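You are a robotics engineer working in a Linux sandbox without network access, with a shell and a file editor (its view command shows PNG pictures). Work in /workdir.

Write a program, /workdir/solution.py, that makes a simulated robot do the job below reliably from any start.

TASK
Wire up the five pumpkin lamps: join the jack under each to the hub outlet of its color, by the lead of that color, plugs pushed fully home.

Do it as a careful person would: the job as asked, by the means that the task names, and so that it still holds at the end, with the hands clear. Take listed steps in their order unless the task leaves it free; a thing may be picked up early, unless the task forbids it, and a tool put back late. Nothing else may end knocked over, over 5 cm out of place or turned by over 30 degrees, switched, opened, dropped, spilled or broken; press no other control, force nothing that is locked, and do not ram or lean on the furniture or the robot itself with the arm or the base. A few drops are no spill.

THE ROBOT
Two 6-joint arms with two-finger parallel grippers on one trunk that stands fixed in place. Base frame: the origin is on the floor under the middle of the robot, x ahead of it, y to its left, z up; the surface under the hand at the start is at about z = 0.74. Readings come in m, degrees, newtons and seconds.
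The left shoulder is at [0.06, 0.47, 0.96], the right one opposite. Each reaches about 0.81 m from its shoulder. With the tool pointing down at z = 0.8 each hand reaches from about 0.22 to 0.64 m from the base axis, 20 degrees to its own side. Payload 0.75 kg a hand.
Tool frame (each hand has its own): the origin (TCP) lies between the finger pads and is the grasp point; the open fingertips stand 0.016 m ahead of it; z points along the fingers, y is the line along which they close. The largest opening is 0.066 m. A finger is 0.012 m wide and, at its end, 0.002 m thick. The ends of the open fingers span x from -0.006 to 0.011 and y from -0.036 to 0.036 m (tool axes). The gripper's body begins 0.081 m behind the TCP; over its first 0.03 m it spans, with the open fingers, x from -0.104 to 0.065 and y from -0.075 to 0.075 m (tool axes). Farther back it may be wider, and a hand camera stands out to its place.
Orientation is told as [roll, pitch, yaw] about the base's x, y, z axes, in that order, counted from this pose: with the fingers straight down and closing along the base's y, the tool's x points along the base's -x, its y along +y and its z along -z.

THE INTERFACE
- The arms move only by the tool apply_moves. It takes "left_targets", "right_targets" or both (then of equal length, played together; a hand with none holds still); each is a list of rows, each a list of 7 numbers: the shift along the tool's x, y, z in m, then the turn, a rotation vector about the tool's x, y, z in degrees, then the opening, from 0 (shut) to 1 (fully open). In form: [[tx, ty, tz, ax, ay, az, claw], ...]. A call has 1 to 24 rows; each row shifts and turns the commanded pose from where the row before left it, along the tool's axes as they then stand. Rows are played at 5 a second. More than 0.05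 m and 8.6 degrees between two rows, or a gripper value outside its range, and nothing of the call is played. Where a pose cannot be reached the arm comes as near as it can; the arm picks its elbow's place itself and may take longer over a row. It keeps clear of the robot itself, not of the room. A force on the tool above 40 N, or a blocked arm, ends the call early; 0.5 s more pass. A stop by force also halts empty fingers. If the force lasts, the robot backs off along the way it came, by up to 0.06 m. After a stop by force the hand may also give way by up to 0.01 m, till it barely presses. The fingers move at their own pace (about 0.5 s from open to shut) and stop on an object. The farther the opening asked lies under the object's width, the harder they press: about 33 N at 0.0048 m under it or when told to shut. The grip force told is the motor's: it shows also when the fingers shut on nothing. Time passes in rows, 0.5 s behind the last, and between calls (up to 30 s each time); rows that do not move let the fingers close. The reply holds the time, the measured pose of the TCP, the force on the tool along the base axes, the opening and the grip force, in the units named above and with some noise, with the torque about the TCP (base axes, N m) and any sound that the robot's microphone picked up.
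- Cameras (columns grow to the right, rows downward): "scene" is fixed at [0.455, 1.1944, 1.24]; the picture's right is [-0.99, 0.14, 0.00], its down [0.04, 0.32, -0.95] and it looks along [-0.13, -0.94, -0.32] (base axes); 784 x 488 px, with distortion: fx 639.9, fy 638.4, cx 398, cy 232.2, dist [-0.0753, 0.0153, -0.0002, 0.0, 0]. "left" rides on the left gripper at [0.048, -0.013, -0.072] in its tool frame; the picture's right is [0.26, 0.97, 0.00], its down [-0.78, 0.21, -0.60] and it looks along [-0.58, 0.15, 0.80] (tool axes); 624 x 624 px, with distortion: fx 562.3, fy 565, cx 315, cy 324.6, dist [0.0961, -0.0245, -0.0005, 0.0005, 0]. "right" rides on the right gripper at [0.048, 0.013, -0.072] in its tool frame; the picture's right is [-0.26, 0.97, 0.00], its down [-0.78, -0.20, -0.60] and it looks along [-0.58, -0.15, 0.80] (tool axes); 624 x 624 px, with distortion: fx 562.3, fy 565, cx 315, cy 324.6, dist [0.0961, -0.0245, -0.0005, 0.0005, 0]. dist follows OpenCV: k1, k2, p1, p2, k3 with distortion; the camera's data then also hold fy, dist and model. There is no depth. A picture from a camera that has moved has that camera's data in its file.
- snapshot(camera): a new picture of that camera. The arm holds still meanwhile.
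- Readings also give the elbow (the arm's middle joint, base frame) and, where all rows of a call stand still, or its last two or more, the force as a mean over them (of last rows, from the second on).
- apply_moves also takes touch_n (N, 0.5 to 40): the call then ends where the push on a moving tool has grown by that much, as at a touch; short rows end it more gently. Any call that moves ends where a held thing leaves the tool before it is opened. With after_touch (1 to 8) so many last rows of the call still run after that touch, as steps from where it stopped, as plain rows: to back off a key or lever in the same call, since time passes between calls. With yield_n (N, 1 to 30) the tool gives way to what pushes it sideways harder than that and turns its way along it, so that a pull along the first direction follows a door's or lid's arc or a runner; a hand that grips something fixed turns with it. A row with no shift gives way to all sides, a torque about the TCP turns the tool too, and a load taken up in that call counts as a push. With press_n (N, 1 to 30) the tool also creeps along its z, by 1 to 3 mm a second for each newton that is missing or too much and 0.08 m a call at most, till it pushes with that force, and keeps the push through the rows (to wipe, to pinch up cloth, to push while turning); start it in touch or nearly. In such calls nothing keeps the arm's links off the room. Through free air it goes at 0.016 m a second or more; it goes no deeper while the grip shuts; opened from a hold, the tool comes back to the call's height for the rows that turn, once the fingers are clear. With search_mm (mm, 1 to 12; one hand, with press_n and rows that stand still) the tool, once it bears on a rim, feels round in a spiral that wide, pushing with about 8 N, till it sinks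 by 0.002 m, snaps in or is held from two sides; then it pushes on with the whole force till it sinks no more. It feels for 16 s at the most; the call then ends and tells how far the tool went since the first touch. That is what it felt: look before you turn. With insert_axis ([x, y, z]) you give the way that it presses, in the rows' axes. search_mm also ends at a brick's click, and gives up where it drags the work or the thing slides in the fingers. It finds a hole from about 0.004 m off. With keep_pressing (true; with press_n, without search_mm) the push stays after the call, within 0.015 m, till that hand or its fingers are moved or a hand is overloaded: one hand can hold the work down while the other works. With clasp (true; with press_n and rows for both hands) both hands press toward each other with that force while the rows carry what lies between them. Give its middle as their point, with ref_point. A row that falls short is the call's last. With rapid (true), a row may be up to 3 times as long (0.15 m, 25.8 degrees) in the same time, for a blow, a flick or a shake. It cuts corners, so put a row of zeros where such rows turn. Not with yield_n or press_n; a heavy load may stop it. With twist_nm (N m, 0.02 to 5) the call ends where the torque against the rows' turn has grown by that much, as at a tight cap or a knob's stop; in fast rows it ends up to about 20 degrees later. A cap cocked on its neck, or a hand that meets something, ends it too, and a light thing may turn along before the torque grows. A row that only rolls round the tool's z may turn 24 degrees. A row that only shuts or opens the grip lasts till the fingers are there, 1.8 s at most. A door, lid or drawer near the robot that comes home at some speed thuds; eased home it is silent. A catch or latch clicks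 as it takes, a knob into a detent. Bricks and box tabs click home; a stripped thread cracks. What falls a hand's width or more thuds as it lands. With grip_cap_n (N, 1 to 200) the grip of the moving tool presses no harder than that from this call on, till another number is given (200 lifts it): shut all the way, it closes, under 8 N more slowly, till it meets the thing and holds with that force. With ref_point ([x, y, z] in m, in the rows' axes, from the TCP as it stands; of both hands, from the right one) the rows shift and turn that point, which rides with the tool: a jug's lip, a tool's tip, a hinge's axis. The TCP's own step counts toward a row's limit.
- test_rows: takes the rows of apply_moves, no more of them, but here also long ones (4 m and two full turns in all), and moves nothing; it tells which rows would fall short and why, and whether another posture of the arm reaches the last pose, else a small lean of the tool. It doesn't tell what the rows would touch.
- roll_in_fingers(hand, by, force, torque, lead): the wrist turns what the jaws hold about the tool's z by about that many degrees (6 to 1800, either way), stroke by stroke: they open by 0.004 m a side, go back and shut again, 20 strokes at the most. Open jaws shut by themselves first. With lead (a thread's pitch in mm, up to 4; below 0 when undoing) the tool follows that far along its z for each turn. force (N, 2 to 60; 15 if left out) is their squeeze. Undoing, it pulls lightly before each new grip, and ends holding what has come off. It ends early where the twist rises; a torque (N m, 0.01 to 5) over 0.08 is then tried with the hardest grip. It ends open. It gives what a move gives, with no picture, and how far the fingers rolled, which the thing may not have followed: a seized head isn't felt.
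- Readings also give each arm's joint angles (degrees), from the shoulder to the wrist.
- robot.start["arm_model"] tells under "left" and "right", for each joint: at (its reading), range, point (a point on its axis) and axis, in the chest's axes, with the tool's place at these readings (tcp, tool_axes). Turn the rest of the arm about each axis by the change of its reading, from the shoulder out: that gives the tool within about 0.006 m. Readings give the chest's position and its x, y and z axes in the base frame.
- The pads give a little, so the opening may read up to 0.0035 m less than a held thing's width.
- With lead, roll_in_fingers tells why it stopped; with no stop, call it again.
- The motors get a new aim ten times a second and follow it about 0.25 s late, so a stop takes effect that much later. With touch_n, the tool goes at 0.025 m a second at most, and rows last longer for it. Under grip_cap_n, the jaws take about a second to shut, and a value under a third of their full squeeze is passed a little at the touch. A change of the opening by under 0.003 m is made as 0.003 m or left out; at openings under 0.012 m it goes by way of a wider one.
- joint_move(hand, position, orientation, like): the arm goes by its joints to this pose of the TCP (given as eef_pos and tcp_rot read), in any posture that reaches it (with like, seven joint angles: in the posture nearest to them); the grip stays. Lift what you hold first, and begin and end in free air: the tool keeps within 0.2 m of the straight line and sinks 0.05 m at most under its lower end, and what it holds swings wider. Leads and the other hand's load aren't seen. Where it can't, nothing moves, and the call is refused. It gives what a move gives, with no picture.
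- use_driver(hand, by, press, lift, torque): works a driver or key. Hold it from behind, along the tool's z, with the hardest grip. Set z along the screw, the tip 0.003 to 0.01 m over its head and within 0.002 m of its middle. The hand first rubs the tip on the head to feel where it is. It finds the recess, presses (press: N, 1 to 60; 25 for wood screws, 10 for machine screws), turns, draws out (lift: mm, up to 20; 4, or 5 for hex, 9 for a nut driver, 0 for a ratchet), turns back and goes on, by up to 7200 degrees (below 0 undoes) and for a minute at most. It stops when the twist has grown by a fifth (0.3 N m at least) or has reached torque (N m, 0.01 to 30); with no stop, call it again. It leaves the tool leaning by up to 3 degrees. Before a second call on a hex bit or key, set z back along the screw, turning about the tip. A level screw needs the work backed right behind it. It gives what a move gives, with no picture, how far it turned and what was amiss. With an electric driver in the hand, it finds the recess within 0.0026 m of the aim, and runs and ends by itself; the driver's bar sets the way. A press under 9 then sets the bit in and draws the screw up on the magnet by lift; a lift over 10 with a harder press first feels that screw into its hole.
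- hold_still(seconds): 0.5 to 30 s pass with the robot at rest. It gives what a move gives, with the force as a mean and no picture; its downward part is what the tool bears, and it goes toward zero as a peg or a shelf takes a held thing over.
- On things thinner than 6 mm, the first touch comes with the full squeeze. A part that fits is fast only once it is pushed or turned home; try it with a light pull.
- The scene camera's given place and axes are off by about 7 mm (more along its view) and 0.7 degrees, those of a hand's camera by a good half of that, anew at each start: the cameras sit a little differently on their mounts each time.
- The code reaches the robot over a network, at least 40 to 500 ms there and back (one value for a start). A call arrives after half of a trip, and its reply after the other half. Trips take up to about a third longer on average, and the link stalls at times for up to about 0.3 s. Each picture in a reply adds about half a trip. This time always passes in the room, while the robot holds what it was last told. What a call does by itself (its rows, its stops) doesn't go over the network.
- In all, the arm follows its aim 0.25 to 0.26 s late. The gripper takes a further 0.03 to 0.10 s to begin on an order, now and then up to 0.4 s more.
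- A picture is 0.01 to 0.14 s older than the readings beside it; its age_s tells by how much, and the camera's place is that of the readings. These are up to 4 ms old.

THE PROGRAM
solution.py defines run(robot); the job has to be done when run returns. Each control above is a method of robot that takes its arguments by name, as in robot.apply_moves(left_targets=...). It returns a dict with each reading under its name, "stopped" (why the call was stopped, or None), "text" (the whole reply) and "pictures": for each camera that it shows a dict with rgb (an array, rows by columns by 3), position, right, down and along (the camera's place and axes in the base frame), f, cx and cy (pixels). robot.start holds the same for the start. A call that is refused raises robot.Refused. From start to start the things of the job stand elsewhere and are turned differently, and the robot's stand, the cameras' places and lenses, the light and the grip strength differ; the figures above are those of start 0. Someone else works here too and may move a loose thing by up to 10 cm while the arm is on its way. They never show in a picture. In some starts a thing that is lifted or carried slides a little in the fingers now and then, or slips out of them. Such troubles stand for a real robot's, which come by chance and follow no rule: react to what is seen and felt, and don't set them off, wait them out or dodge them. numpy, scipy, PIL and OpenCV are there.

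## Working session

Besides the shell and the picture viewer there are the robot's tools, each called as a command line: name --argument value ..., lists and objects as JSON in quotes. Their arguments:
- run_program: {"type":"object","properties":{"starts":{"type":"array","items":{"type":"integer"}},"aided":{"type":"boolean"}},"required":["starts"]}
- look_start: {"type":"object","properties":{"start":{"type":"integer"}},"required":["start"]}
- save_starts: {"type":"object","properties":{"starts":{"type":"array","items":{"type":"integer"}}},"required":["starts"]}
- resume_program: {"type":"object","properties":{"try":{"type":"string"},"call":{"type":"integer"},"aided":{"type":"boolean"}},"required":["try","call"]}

Start 0 reads:
time: 0.0
left_eef_pos: [0.3148, 0.1637, 1.0925]
left_tcp_rot: [1.0, 0.7, 0.0]
left_contact_force: [-0.1, -1.0, -0.7]
left_ft_torque: [-0.03, -0.04, -0.05]
left_width: 0.0659
left_grasp_force: 0.1
left_joint angles: [50.3, 9.1, 0.0, 72.3, 0.0, 99.9, 50.2]
left_elbow: [0.1279, 0.388, 1.2472]
right_eef_pos: [0.3305, -0.1227, 1.0207]
right_tcp_rot: [-0.9, 0.7, 0.2]
right_contact_force: [0.0, 0.0, -0.6]
right_ft_torque: [0.0, -0.01, -0.04]
right_width: 0.0659
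right_grasp_force: 0.0
right_joint angles: [52.1, 17.0, 0.0, 74.8, 0.0, 89.4, 51.8]
right_elbow: [0.1489, -0.356, 1.2299]
chest position: [-0.0001, 0.0001, 0.96]
chest axes: [[1.0, 0.0, 0.0], [0.0, 1.0, 0.0], [0.0, 0.0, 1.0]]
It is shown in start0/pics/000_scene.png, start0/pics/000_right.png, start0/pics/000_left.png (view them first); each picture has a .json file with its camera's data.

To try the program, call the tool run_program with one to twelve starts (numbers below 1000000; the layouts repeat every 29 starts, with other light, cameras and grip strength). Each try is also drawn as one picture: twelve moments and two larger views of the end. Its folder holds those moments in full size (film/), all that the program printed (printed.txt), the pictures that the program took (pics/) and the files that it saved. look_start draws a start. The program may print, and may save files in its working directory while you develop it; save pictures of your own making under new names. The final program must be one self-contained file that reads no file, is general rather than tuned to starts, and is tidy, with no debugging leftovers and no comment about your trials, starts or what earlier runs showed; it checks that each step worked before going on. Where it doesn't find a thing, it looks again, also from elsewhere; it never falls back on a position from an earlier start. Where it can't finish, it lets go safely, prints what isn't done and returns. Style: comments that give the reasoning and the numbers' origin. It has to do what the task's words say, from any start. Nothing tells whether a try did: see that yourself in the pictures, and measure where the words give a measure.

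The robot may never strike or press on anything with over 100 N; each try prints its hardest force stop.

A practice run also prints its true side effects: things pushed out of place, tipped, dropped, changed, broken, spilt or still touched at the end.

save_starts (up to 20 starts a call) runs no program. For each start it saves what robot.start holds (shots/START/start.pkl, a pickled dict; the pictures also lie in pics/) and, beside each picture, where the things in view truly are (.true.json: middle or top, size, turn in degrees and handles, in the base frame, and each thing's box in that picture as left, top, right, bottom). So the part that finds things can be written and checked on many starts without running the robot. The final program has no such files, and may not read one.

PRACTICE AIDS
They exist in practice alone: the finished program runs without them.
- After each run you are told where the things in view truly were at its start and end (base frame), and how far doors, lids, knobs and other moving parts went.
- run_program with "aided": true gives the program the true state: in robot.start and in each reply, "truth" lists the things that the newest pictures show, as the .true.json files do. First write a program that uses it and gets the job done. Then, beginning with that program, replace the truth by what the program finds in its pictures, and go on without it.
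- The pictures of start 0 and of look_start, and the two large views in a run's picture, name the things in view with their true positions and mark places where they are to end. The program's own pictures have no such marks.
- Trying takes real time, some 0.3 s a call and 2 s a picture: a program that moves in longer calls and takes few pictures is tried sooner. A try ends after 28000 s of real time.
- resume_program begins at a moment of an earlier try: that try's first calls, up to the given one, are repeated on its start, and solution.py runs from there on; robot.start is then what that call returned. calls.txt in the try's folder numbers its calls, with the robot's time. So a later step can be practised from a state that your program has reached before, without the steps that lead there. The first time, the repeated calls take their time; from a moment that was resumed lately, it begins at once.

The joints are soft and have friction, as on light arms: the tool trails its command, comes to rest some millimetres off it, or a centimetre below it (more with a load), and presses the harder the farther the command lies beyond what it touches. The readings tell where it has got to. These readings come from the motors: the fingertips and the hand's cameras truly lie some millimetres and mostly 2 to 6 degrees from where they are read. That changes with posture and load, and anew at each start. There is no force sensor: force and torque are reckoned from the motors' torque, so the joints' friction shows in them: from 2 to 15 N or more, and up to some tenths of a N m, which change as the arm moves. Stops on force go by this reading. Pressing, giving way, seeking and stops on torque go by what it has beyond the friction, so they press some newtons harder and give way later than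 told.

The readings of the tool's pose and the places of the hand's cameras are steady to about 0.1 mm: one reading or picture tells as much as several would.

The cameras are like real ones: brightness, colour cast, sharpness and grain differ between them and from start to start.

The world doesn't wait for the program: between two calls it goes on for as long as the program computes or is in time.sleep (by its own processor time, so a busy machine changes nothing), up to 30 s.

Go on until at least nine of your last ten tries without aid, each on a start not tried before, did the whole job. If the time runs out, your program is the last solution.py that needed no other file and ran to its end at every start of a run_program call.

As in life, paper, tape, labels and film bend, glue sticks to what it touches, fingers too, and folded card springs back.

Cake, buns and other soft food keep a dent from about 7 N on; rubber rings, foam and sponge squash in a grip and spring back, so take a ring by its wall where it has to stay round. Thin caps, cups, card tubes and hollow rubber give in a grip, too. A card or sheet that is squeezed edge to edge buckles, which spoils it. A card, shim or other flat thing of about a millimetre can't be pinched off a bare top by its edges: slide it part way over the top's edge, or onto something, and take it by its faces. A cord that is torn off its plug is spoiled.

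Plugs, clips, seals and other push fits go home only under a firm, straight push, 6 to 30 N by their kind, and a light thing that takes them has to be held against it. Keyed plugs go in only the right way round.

```bash
cd /workdir; ls -laR . | head -50; cat start0/pics/*.json; nproc; free -g; python3 -c "import cv2, scipy, numpy; print(cv2.__version__, scipy.__version__, numpy.__version__)"; python3 --version; pip list 2>/dev/null
```

```text
.:
total 16
drwxr-xr-x  4 agent agent 4096 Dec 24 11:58 .
drwxr-xr-x 22 root  root  4096 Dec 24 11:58 ..
drwxr-xr-x  2 agent agent 4096 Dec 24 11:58 pics
drwxr-xr-x  3 agent agent 4096 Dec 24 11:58 start0

./pics:
total 8
drwxr-xr-x 2 agent agent 4096 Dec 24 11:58 .
drwxr-xr-x 4 agent agent 4096 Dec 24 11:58 ..

./start0:
total 12
drwxr-xr-x 3 agent agent 4096 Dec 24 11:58 .
drwxr-xr-x 4 agent agent 4096 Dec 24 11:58 ..
drwxr-xr-x 2 agent agent 4096 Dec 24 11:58 pics

./start0/pics:
total 1376
drwxr-xr-x 2 agent agent   4096 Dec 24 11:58 .
drwxr-xr-x 3 agent agent   4096 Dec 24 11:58 ..
-rw-r--r-- 1 agent agent    275 Jan  1  1970 000_left.json
-rw-r--r-- 1 agent agent 537402 Jan  1  1970 000_left.png
-rw-r--r-- 1 agent agent    279 Jan  1  1970 000_right.json
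-rw-r--r-- 1 agent agent 371134 Jan  1  1970 000_right.png
-rw-r--r-- 1 agent agent    271 Jan  1  1970 000_scene.json
-rw-r--r-- 1 agent agent 472866 Jan  1  1970 000_scene.png
{"position": [0.2662, 0.1504, 1.1654], "right": [-0.2537, 0.9671, 0.0192], "down": [0.7836, 0.1938, 0.5902], "along": [0.567, 0.1648, -0.807], "f": 562.3, "cx": 315.0, "cy": 324.6, "fy": 565.0, "dist": [0.0961, -0.0245, -0.0005, 0.0005, 0], "model": "radial", "age_s": 0.022}{"position": [0.2834, -0.1099, 1.0935], "right": [0.2534, 0.9672, -0.0187], "down": [0.7831, -0.1938, 0.5909], "along": [0.568, -0.1643, -0.8065], "f": 562.3, "cx": 315.0, "cy": 324.6, "fy": 565.0, "dist": [0.0961, -0.0245, -0.0005, 0.0005, 0], "model": "radial", "age_s": 0.019}{"position": [0.455, 1.1944, 1.24], "right": [-0.9907, 0.1361, 0.0], "down": [0.0436, 0.3175, -0.9473], "along": [-0.1289, -0.9385, -0.3204], "f": 639.9, "cx": 398.0, "cy": 232.2, "fy": 638.4, "dist": [-0.0753, 0.0153, -0.0002, 0.0, 0], "model": "radial", "age_s": 0.078}2
               total        used        free      shared  buff/cache   available
Mem:               3           0           3           0           0           3
Swap:              0           0           0
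4.12.0 1.16.1 2.3.5
Python 3.13.15
```

View /workdir/start0/pics/000_scene.png

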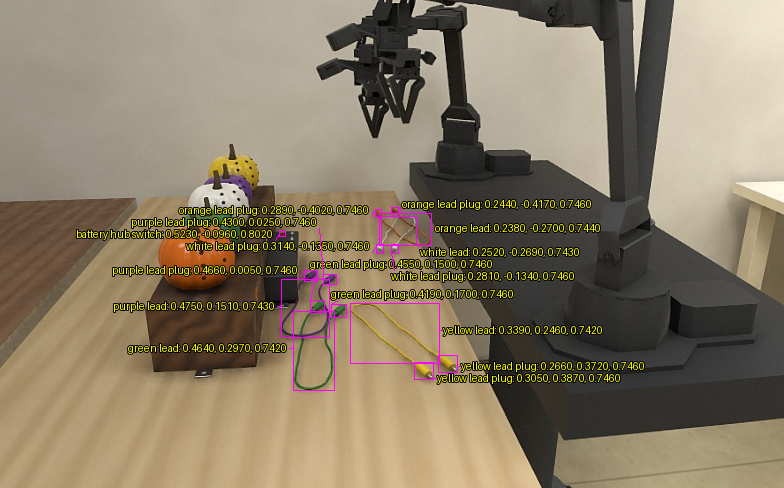

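View /workdir/start0/pics/000_right.png

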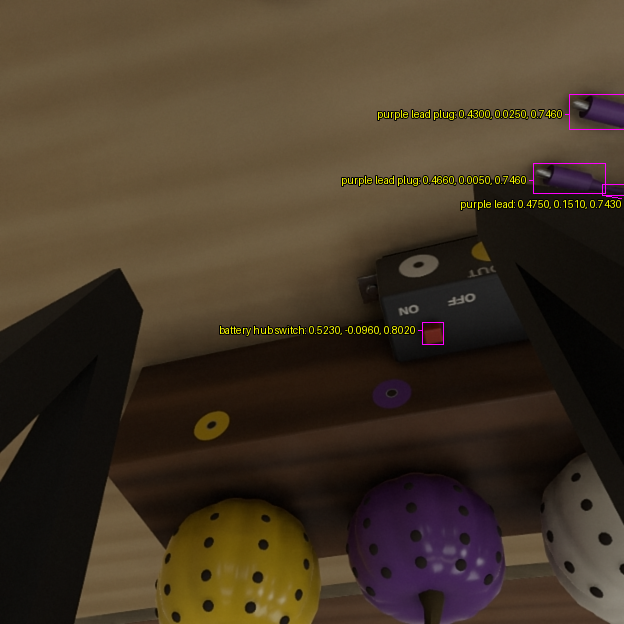

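View /workdir/start0/pics/000_left.png

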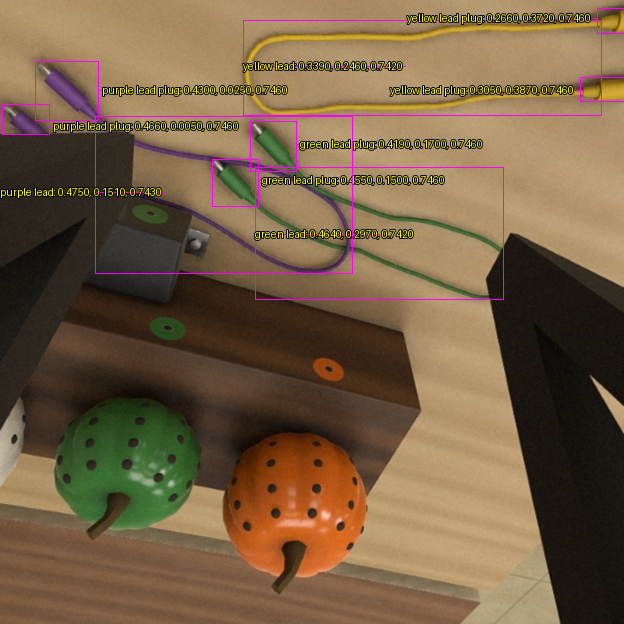

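save_starts --starts '[0,1,2,3,4,5,6,7,8,9,10,11,12,13,14]'

```text
shots/0: start.pkl, pics/000_scene.true.json, pics/000_right.true.json, pics/000_left.true.json
shots/1: start.pkl, pics/000_scene.true.json, pics/000_right.true.json, pics/000_left.true.json
shots/2: start.pkl, pics/000_scene.true.json, pics/000_right.true.json, pics/000_left.true.json
shots/3: start.pkl, pics/000_scene.true.json, pics/000_right.true.json, pics/000_left.true.json
shots/4: start.pkl, pics/000_scene.true.json, pics/000_right.true.json, pics/000_left.true.json
shots/5: start.pkl, pics/000_scene.true.json, pics/000_right.true.json, pics/000_left.true.json
shots/6: start.pkl, pics/000_scene.true.json, pics/000_right.true.json, pics/000_left.true.json
shots/7: start.pkl, pics/000_scene.true.json, pics/000_right.true.json, pics/000_left.true.json
shots/8: start.pkl, pics/000_scene.true.json, pics/000_right.true.json, pics/000_left.true.json
shots/9: start.pkl, pics/000_scene.true.json, pics/000_right.true.json, pics/000_left.true.json
shots/10: start.pkl, pics/000_scene.true.json, pics/000_right.true.json, pics/000_left.true.json
shots/11: start.pkl, pics/000_scene.true.json, pics/000_right.true.json, pics/000_left.true.json
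shots/12: start.pkl, pics/000_scene.true.json, pics/000_right.true.json, pics/000_left.true.json
shots/13: start.pkl, pics/000_scene.true.json, pics/000_right.true.json, pics/000_left.true.json
shots/14: start.pkl, pics/000_scene.true.json, pics/000_right.true.json, pics/000_left.true.json
```

save_starts --starts '[15,16,17,18,19,20,21,22,23,24,25,26,27,28]'

```text
shots/15: start.pkl, pics/000_scene.true.json, pics/000_right.true.json, pics/000_left.true.json
shots/16: start.pkl, pics/000_scene.true.json, pics/000_right.true.json, pics/000_left.true.json
shots/17: start.pkl, pics/000_scene.true.json, pics/000_right.true.json, pics/000_left.true.json
shots/18: start.pkl, pics/000_scene.true.json, pics/000_right.true.json, pics/000_left.true.json
shots/19: start.pkl, pics/000_scene.true.json, pics/000_right.true.json, pics/000_left.true.json
shots/20: start.pkl, pics/000_scene.true.json, pics/000_right.true.json, pics/000_left.true.json
shots/21: start.pkl, pics/000_scene.true.json, pics/000_right.true.json, pics/000_left.true.json
shots/22: start.pkl, pics/000_scene.true.json, pics/000_right.true.json, pics/000_left.true.json
shots/23: start.pkl, pics/000_scene.true.json, pics/000_right.true.json, pics/000_left.true.json
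shots/24: start.pkl, pics/000_scene.true.json, pics/000_right.true.json, pics/000_left.true.json
shots/25: start.pkl, pics/000_scene.true.json, pics/000_right.true.json, pics/000_left.true.json
shots/26: start.pkl, pics/000_scene.true.json, pics/000_right.true.json, pics/000_left.true.json
shots/27: start.pkl, pics/000_scene.true.json, pics/000_right.true.json, pics/000_left.true.json
shots/28: start.pkl, pics/000_scene.true.json, pics/000_right.true.json, pics/000_left.true.json
```

```bash
cd /workdir; ls -R shots/0; cat shots/0/pics/*.true.json; python3 -c "
import pickle
s=pickle.load(open('shots/0/start.pkl','rb'))
for k,v in s.items():
    if k=='pictures':
        for c,p in v.items(): print(c,{a:(b if a!='rgb' else b.shape) for a,b in p.items()})
    else: print(k,':',v)
"
```

```text
shots/0:
pics
start.pkl

shots/0/pics:
000_left.json
000_left.png
000_left.true.json
000_right.json
000_right.png
000_right.true.json
000_scene.json
000_scene.png
000_scene.true.json
{"time_s": 0.0, "things": [{"name": "orange lead", "centre": [0.238, -0.27, 0.744], "corners": [[0.22, -0.163, 0.742], [0.196, -0.172, 0.742], [0.241, -0.396, 0.747], [0.287, -0.381, 0.746]], "top_z": 0.747}, {"name": "orange lead plug", "centre": [0.244, -0.417, 0.746], "size": [0.012, 0.012, 0.046], "yaw": -1.0, "tilt": 89, "foot_top_z": [0.739, 0.753]}, {"name": "orange lead plug", "centre": [0.289, -0.402, 0.746], "size": [0.012, 0.012, 0.046], "yaw": 4.0, "tilt": 90, "foot_top_z": [0.739, 0.753]}, {"name": "green lead", "centre": [0.464, 0.297, 0.742], "corners": [[0.454, 0.402, 0.742], [0.429, 0.188, 0.746], [0.465, 0.168, 0.746], [0.485, 0.402, 0.742]], "top_z": 0.746, "box": [255, 167, 503, 299]}, {"name": "green lead plug", "centre": [0.419, 0.17, 0.746], "size": [0.012, 0.012, 0.046], "yaw":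 -22.0, "tilt": 90, "foot_top_z": [0.74, 0.752], "box": [250, 121, 296, 171]}, {"name": "green lead plug", "centre": [0.455, 0.15, 0.746], "size": [0.012, 0.012, 0.046], "yaw": 147.0, "tilt": 90, "foot_top_z": [0.74, 0.753], "box": [212, 159, 258, 206]}, {"name": "white lead", "centre": [0.252, -0.269, 0.743], "corners": [[0.274, -0.153, 0.746], [0.203, -0.366, 0.741], [0.234, -0.376, 0.742], [0.309, -0.155, 0.746]], "top_z": 0.746}, {"name": "white lead plug", "centre": [0.281, -0.134, 0.746], "size": [0.012, 0.012, 0.046], "yaw": -23.0, "tilt": 90, "foot_top_z": [0.74, 0.753]}, {"name": "white lead plug", "centre": [0.314, -0.135, 0.746], "size": [0.012, 0.012, 0.046], "yaw": 159.0, "tilt": 90, "foot_top_z": [0.74, 0.752]}, {"name": "purple lead", "centre": [0.475, 0.151, 0.743], "corners": [[0.465, 0.248, 0.744], [0.44, 0.043, 0.746], [0.477, 0.023, 0.746], [0.508, 0.243, 0.744]], "top_z": 0.746, "box": [95, 116, 352, 273]}, {"name": "purple lead plug", "centre": [0.43, 0.025, 0.746], "size": [0.012, 0.012, 0.046], "yaw": 148.0, "tilt": 90, "foot_top_z": [0.74, 0.753], "box": [35, 61, 98, 120]}, {"name": "purple lead plug", "centre": [0.466, 0.005, 0.746], "size": [0.012, 0.012, 0.046], "yaw": 148.0, "tilt": 90, "foot_top_z": [0.74, 0.753], "box": [2, 104, 49, 134]}, {"name": "yellow lead", "centre": [0.339, 0.246, 0.742], "corners": [[0.313, 0.368, 0.746], [0.274, 0.352, 0.746], [0.361, 0.141, 0.742], [0.395, 0.154, 0.742]], "top_z": 0.746, "box": [243, 20, 601, 115]}, {"name": "yellow lead plug", "centre": [0.266, 0.372, 0.746], "size": [0.012, 0.012, 0.046], "yaw": -163.0, "tilt": 90, "foot_top_z": [0.74, 0.753], "box": [597, 8, 647, 33]}, {"name": "yellow lead plug", "centre": [0.305, 0.387, 0.746], "size": [0.012, 0.012, 0.046], "yaw": -162.0, "tilt": 90, "foot_top_z":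 [0.74, 0.752], "box": [580, 77, 644, 101]}, {"name": "battery hub switch", "centre": [0.523, -0.096, 0.802], "handles": [[0.523, -0.096, 0.804]], "moves": "slides", "axis": [0.0, -1.0, 0.0], "now": 0.012, "shut_open": [0.0, 0.012]}]}{"time_s": 0.0, "things": [{"name": "orange lead", "centre": [0.238, -0.27, 0.744], "corners": [[0.22, -0.163, 0.742], [0.196, -0.172, 0.742], [0.241, -0.396, 0.747], [0.287, -0.381, 0.746]], "top_z": 0.747}, {"name": "orange lead plug", "centre": [0.244, -0.417, 0.746], "size": [0.012, 0.012, 0.046], "yaw": -1.0, "tilt": 89, "foot_top_z": [0.739, 0.753]}, {"name": "orange lead plug", "centre": [0.289, -0.402, 0.746], "size": [0.012, 0.012, 0.046], "yaw": 4.0, "tilt": 90, "foot_top_z": [0.739, 0.753]}, {"name": "green lead", "centre": [0.464, 0.297, 0.742], "corners": [[0.454, 0.402, 0.742], [0.429, 0.188, 0.746], [0.465, 0.168, 0.746], [0.485, 0.402, 0.742]], "top_z": 0.746}, {"name": "green lead plug", "centre": [0.419, 0.17, 0.746], "size": [0.012, 0.012, 0.046], "yaw": -22.0, "tilt": 90, "foot_top_z": [0.74, 0.752]}, {"name": "green lead plug", "centre": [0.455, 0.15, 0.746], "size": [0.012, 0.012, 0.046], "yaw": 147.0, "tilt": 90, "foot_top_z": [0.74, 0.753]}, {"name": "white lead", "centre": [0.252, -0.269, 0.743], "corners": [[0.274, -0.153, 0.746], [0.203, -0.366, 0.741], [0.234, -0.376, 0.742], [0.309, -0.155, 0.746]], "top_z": 0.746}, {"name": "white lead plug", "centre": [0.281, -0.134, 0.746], "size": [0.012, 0.012, 0.046], "yaw": -23.0, "tilt": 90, "foot_top_z": [0.74, 0.753]}, {"name": "white lead plug", "centre": [0.314, -0.135, 0.746], "size": [0.012, 0.012, 0.046], "yaw": 159.0, "tilt": 90, "foot_top_z": [0.74, 0.752]}, {"name": "purple lead", "centre": [0.475, 0.151, 0.743], "corners": [[0.465, 0.248, 0.744], [0.44, 0.043,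 0.746], [0.477, 0.023, 0.746], [0.508, 0.243, 0.744]], "top_z": 0.746, "box": [602, 184, 641, 195]}, {"name": "purple lead plug", "centre": [0.43, 0.025, 0.746], "size": [0.012, 0.012, 0.046], "yaw": 148.0, "tilt": 90, "foot_top_z": [0.74, 0.753], "box": [569, 94, 644, 129]}, {"name": "purple lead plug", "centre": [0.466, 0.005, 0.746], "size": [0.012, 0.012, 0.046], "yaw": 148.0, "tilt": 90, "foot_top_z": [0.74, 0.753], "box": [533, 163, 605, 193]}, {"name": "yellow lead", "centre": [0.339, 0.246, 0.742], "corners": [[0.313, 0.368, 0.746], [0.274, 0.352, 0.746], [0.361, 0.141, 0.742], [0.395, 0.154, 0.742]], "top_z": 0.746}, {"name": "yellow lead plug", "centre": [0.266, 0.372, 0.746], "size": [0.012, 0.012, 0.046], "yaw": -163.0, "tilt": 90, "foot_top_z": [0.74, 0.753]}, {"name": "yellow lead plug", "centre": [0.305, 0.387, 0.746], "size": [0.012, 0.012, 0.046], "yaw": -162.0, "tilt": 90, "foot_top_z": [0.74, 0.752]}, {"name": "battery hub switch", "centre": [0.523, -0.096, 0.802], "handles": [[0.523, -0.096, 0.804]], "moves": "slides", "axis": [0.0, -1.0, 0.0], "now": 0.012, "shut_open": [0.0, 0.012], "box": [422, 322, 443, 344]}]}{"time_s": 0.0, "things": [{"name": "orange lead", "centre": [0.238, -0.27, 0.744], "corners": [[0.22, -0.163, 0.742], [0.196, -0.172, 0.742], [0.241, -0.396, 0.747], [0.287, -0.381, 0.746]], "top_z": 0.747, "box": [379, 213, 431, 245]}, {"name": "orange lead plug", "centre": [0.244, -0.417, 0.746], "size": [0.012, 0.012, 0.046], "yaw": -1.0, "tilt": 89, "foot_top_z": [0.739, 0.753], "box": [391, 207, 398, 214]}, {"name": "orange lead plug", "centre": [0.289, -0.402, 0.746], "size": [0.012, 0.012, 0.046], "yaw": 4.0, "tilt": 90, "foot_top_z": [0.739, 0.753], "box": [375, 209, 381, 217]}, {"name": "green lead", "centre": [0.464, 0.297, 0.742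], "corners": [[0.454, 0.402, 0.742], [0.429, 0.188, 0.746], [0.465, 0.168, 0.746], [0.485, 0.402, 0.742]], "top_z": 0.746, "box": [293, 311, 334, 390]}, {"name": "green lead plug", "centre": [0.419, 0.17, 0.746], "size": [0.012, 0.012, 0.046], "yaw": -22.0, "tilt": 90, "foot_top_z": [0.74, 0.752], "box": [331, 304, 346, 317]}, {"name": "green lead plug", "centre": [0.455, 0.15, 0.746], "size": [0.012, 0.012, 0.046], "yaw": 147.0, "tilt": 90, "foot_top_z": [0.74, 0.753], "box": [310, 300, 324, 313]}, {"name": "white lead", "centre": [0.252, -0.269, 0.743], "corners": [[0.274, -0.153, 0.746], [0.203, -0.366, 0.741], [0.234, -0.376, 0.742], [0.309, -0.155, 0.746]], "top_z": 0.746, "box": [381, 216, 416, 245]}, {"name": "white lead plug", "centre": [0.281, -0.134, 0.746], "size": [0.012, 0.012, 0.046], "yaw": -23.0, "tilt": 90, "foot_top_z": [0.74, 0.753], "box": [391, 244, 398, 253]}, {"name": "white lead plug", "centre": [0.314, -0.135, 0.746], "size": [0.012, 0.012, 0.046], "yaw": 159.0, "tilt": 90, "foot_top_z": [0.74, 0.752], "box": [376, 244, 383, 253]}, {"name": "purple lead", "centre": [0.475, 0.151, 0.743], "corners": [[0.465, 0.248, 0.744], [0.44, 0.043, 0.746], [0.477, 0.023, 0.746], [0.508, 0.243, 0.744]], "top_z": 0.746, "box": [281, 279, 329, 337]}, {"name": "purple lead plug", "centre": [0.43, 0.025, 0.746], "size": [0.012, 0.012, 0.046], "yaw": 148.0, "tilt": 90, "foot_top_z": [0.74, 0.753], "box": [323, 274, 336, 284]}, {"name": "purple lead plug", "centre": [0.466, 0.005, 0.746], "size": [0.012, 0.012, 0.046], "yaw": 148.0, "tilt": 90, "foot_top_z": [0.74, 0.753], "box": [304, 270, 317, 281]}, {"name": "yellow lead", "centre": [0.339, 0.246, 0.742], "corners": [[0.313, 0.368, 0.746], [0.274, 0.352, 0.746], [0.361, 0.141, 0.742], [0.395, 0.154, 0.742]], "top_z":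 0.746, "box": [350, 303, 439, 363]}, {"name": "yellow lead plug", "centre": [0.266, 0.372, 0.746], "size": [0.012, 0.012, 0.046], "yaw": -163.0, "tilt": 90, "foot_top_z": [0.74, 0.753], "box": [438, 355, 457, 372]}, {"name": "yellow lead plug", "centre": [0.305, 0.387, 0.746], "size": [0.012, 0.012, 0.046], "yaw": -162.0, "tilt": 90, "foot_top_z": [0.74, 0.752], "box": [414, 362, 433, 379]}, {"name": "battery hub switch", "centre": [0.523, -0.096, 0.802], "handles": [[0.523, -0.096, 0.804]], "moves": "slides", "axis": [0.0, -1.0, 0.0], "now": 0.012, "shut_open": [0.0, 0.012], "box": [279, 231, 285, 236]}]}stopped : None
text : time: 0.0
left_eef_pos: [0.3148, 0.1637, 1.0925]
left_tcp_rot: [1.0, 0.7, 0.0]
left_contact_force: [-0.1, -1.0, -0.7]
left_ft_torque: [-0.03, -0.04, -0.05]
left_width: 0.0659
left_grasp_force: 0.1
left_joint angles: [50.3, 9.1, 0.0, 72.3, 0.0, 99.9, 50.2]
left_elbow: [0.1279, 0.388, 1.2472]
right_eef_pos: [0.3305, -0.1227, 1.0207]
right_tcp_rot: [-0.9, 0.7, 0.2]
right_contact_force: [0.0, 0.0, -0.6]
right_ft_torque: [0.0, -0.01, -0.04]
right_width: 0.0659
right_grasp_force: 0.0
right_joint angles: [52.1, 17.0, 0.0, 74.8, 0.0, 89.4, 51.8]
right_elbow: [0.1489, -0.356, 1.2299]
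chest position: [-0.0001, 0.0001, 0.96]
chest axes: [[1.0, 0.0, 0.0], [0.0, 1.0, 0.0], [0.0, 0.0, 1.0]]
time : 0.0
left_eef_pos : [0.3148, 0.1637, 1.0925]
left_tcp_rot : [1.0, 0.7, 0.0]
left_contact_force : [-0.1, -1.0, -0.7]
left_ft_torque : [-0.03, -0.04, -0.05]
left_width : 0.0659
left_grasp_force : 0.1
left_joint angles : [50.3, 9.1, 0.0, 72.3, 0.0, 99.9, 50.2]
left_elbow : [0.1279, 0.388, 1.2472]
right_eef_pos : [0.3305, -0.1227, 1.0207]
right_tcp_rot : [-0.9, 0.7, 0.2]
right_contact_force : [0.0, 0.0, -0.6]
right_ft_torque : [0.0, -0.01, -0.04]
right_width : 0.0659
right_grasp_force : 0.0
right_joint angles : [52.1, 17.0, 0.0, 74.8, 0.0, 89.4, 51.8]
right_elbow : [0.1489, -0.356, 1.2299]
chest position : [-0.0001, 0.0001, 0.96]
chest axes : [[1.0, 0.0, 0.0], [0.0, 1.0, 0.0], [0.0, 0.0, 1.0]]
scene {'position': array([0.455 , 1.1944, 1.24  ]), 'right': array([-0.9907,  0.1361,  0.    ]), 'down': array([ 0.0436,  0.3175, -0.9473]), 'along': array([-0.1289, -0.9385, -0.3204]), 'f': 639.9, 'cx': 398.0, 'cy': 232.2, 'fy': 638.4, 'dist': array([-0.0753,  0.0153, -0.0002,  0.    ,  0.    ]), 'model': 'radial', 'age_s': 0.078, 'rgb': (488, 784, 3)}
right {'position': array([ 0.2834, -0.1099,  1.0935]), 'right': array([ 0.2534,  0.9672, -0.0187]), 'down': array([ 0.7831, -0.1938,  0.5909]), 'along': array([ 0.568 , -0.1643, -0.8065]), 'f': 562.3, 'cx': 315.0, 'cy': 324.6, 'fy': 565.0, 'dist': array([ 0.0961, -0.0245, -0.0005,  0.0005,  0.    ]), 'model': 'radial', 'age_s': 0.019, 'rgb': (624, 624, 3)}
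left {'position': array([0.2662, 0.1504, 1.1654]), 'right': array([-0.2537,  0.9671,  0.0192]), 'down': array([0.7836, 0.1938, 0.5902]), 'along': array([ 0.567 ,  0.1648, -0.807 ]), 'f': 562.3, 'cx': 315.0, 'cy': 324.6, 'fy': 565.0, 'dist': array([ 0.0961, -0.0245, -0.0005,  0.0005,  0.    ]), 'model': 'radial', 'age_s': 0.022, 'rgb': (624, 624, 3)}
arm_model : {'left': {'at': [50.27, 9.05, 0.0, 72.28, -0.01, 99.9, 50.18], 'range': [[-175.0, 175.0], [-104.0, 70.0], [0.0, 0.0], [2.0, 178.0], [-175.0, 175.0], [-105.0, 126.0], [-175.0, 175.0]], 'point': [[0.06, 0.47, -0.048], [0.06, 0.47, 0.0], [0.06, 0.47, 0.0], [0.1278, 0.3885, 0.2869], [0.2542, 0.2364, 0.317], [0.3174, 0.1604, 0.3321], [0.3159, 0.1621, 0.2274]], 'axis': [[0.0, 0.0, -1.0], [0.769, 0.6392, 0.0], [0.0, 0.0, 0.0], [0.769, 0.6392, 0.0], [-0.6319, 0.7602, -0.1507], [0.769, 0.6393, 0.0001], [0.0137, -0.0166, 0.9998]], 'slides': [False, False, False, False, False, False, False], 'tcp': [0.3147, 0.1637, 0.1324], 'tool_axes': [[-0.9999, 0.0005, 0.0129], [0.0007, 0.9999, 0.0166], [-0.0129, 0.0166, -0.9998]]}, 'right': {'at': [52.1, 16.99, 0.0, 74.76, 0.0, 89.45, 51.82], 'range': [[-175.0, 175.0], [-104.0, 70.0], [0.0, 0.0], [2.0, 178.0], [-175.0, 175.0], [-105.0, 126.0], [-175.0, 175.0]], 'point': [[0.06, -0.47, -0.0481], [0.06, -0.47, 0.0], [0.06, -0.47, 0.0], [0.1488, -0.3559, 0.2695], [0.2716, -0.1982, 0.2634], [0.333, -0.1193, 0.2604], [0.3317, -0.121, 0.1557]], 'axis': [[0.0, 0.0, 1.0], [-0.7891, 0.6143, 0.0], [0.0, 0.0, 0.0], [-0.7891, 0.6143, 0.0], [0.614, 0.7887, -0.0304], [-0.7891, 0.6143, -0.0001], [-0.0128, -0.0165, -0.9998]], 'slides': [False, False, False, False, False, False, False], 'tcp': [0.3305, -0.1226, 0.0607], 'tool_axes': [[-0.9999, -0.004, 0.012], [-0.0042, 0.9999, -0.0164], [-0.012, -0.0165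, -0.9998]]}}
```

```bash
cd /workdir; mkdir -p viz; cat > mont.py <<'E'
import sys, pickle, numpy as np, cv2
def mont(starts,out):
    rows=[]
    for s in starts:
        d=pickle.load(open(f'shots/{s}/start.pkl','rb'))
        p=d['pictures']
        a=p['scene']['rgb']; a=cv2.resize(a,(int(a.shape[1]*488/a.shape[0]),488))
        r=cv2.resize(p['right']['rgb'],(488,488)); l=cv2.resize(p['left']['rgb'],(488,488))
        row=np.hstack([a,r,l]).copy(); cv2.putText(row,str(s),(5,30),0,1,(255,0,0),2)
        rows.append(row)
    w=max(r.shape[1] for r in rows)
    rows=[np.pad(r,((0,0),(0,w-r.shape[1]),(0,0))) for r in rows]
    cv2.imwrite(out,np.vstack(rows)[:,:,::-1])
mont([1,2,3],'viz/m1.png');mont([4,5,6],'viz/m2.png');mont([7,8,9],'viz/m3.png')
E
python3 mont.py
```

```text
(no output)
```

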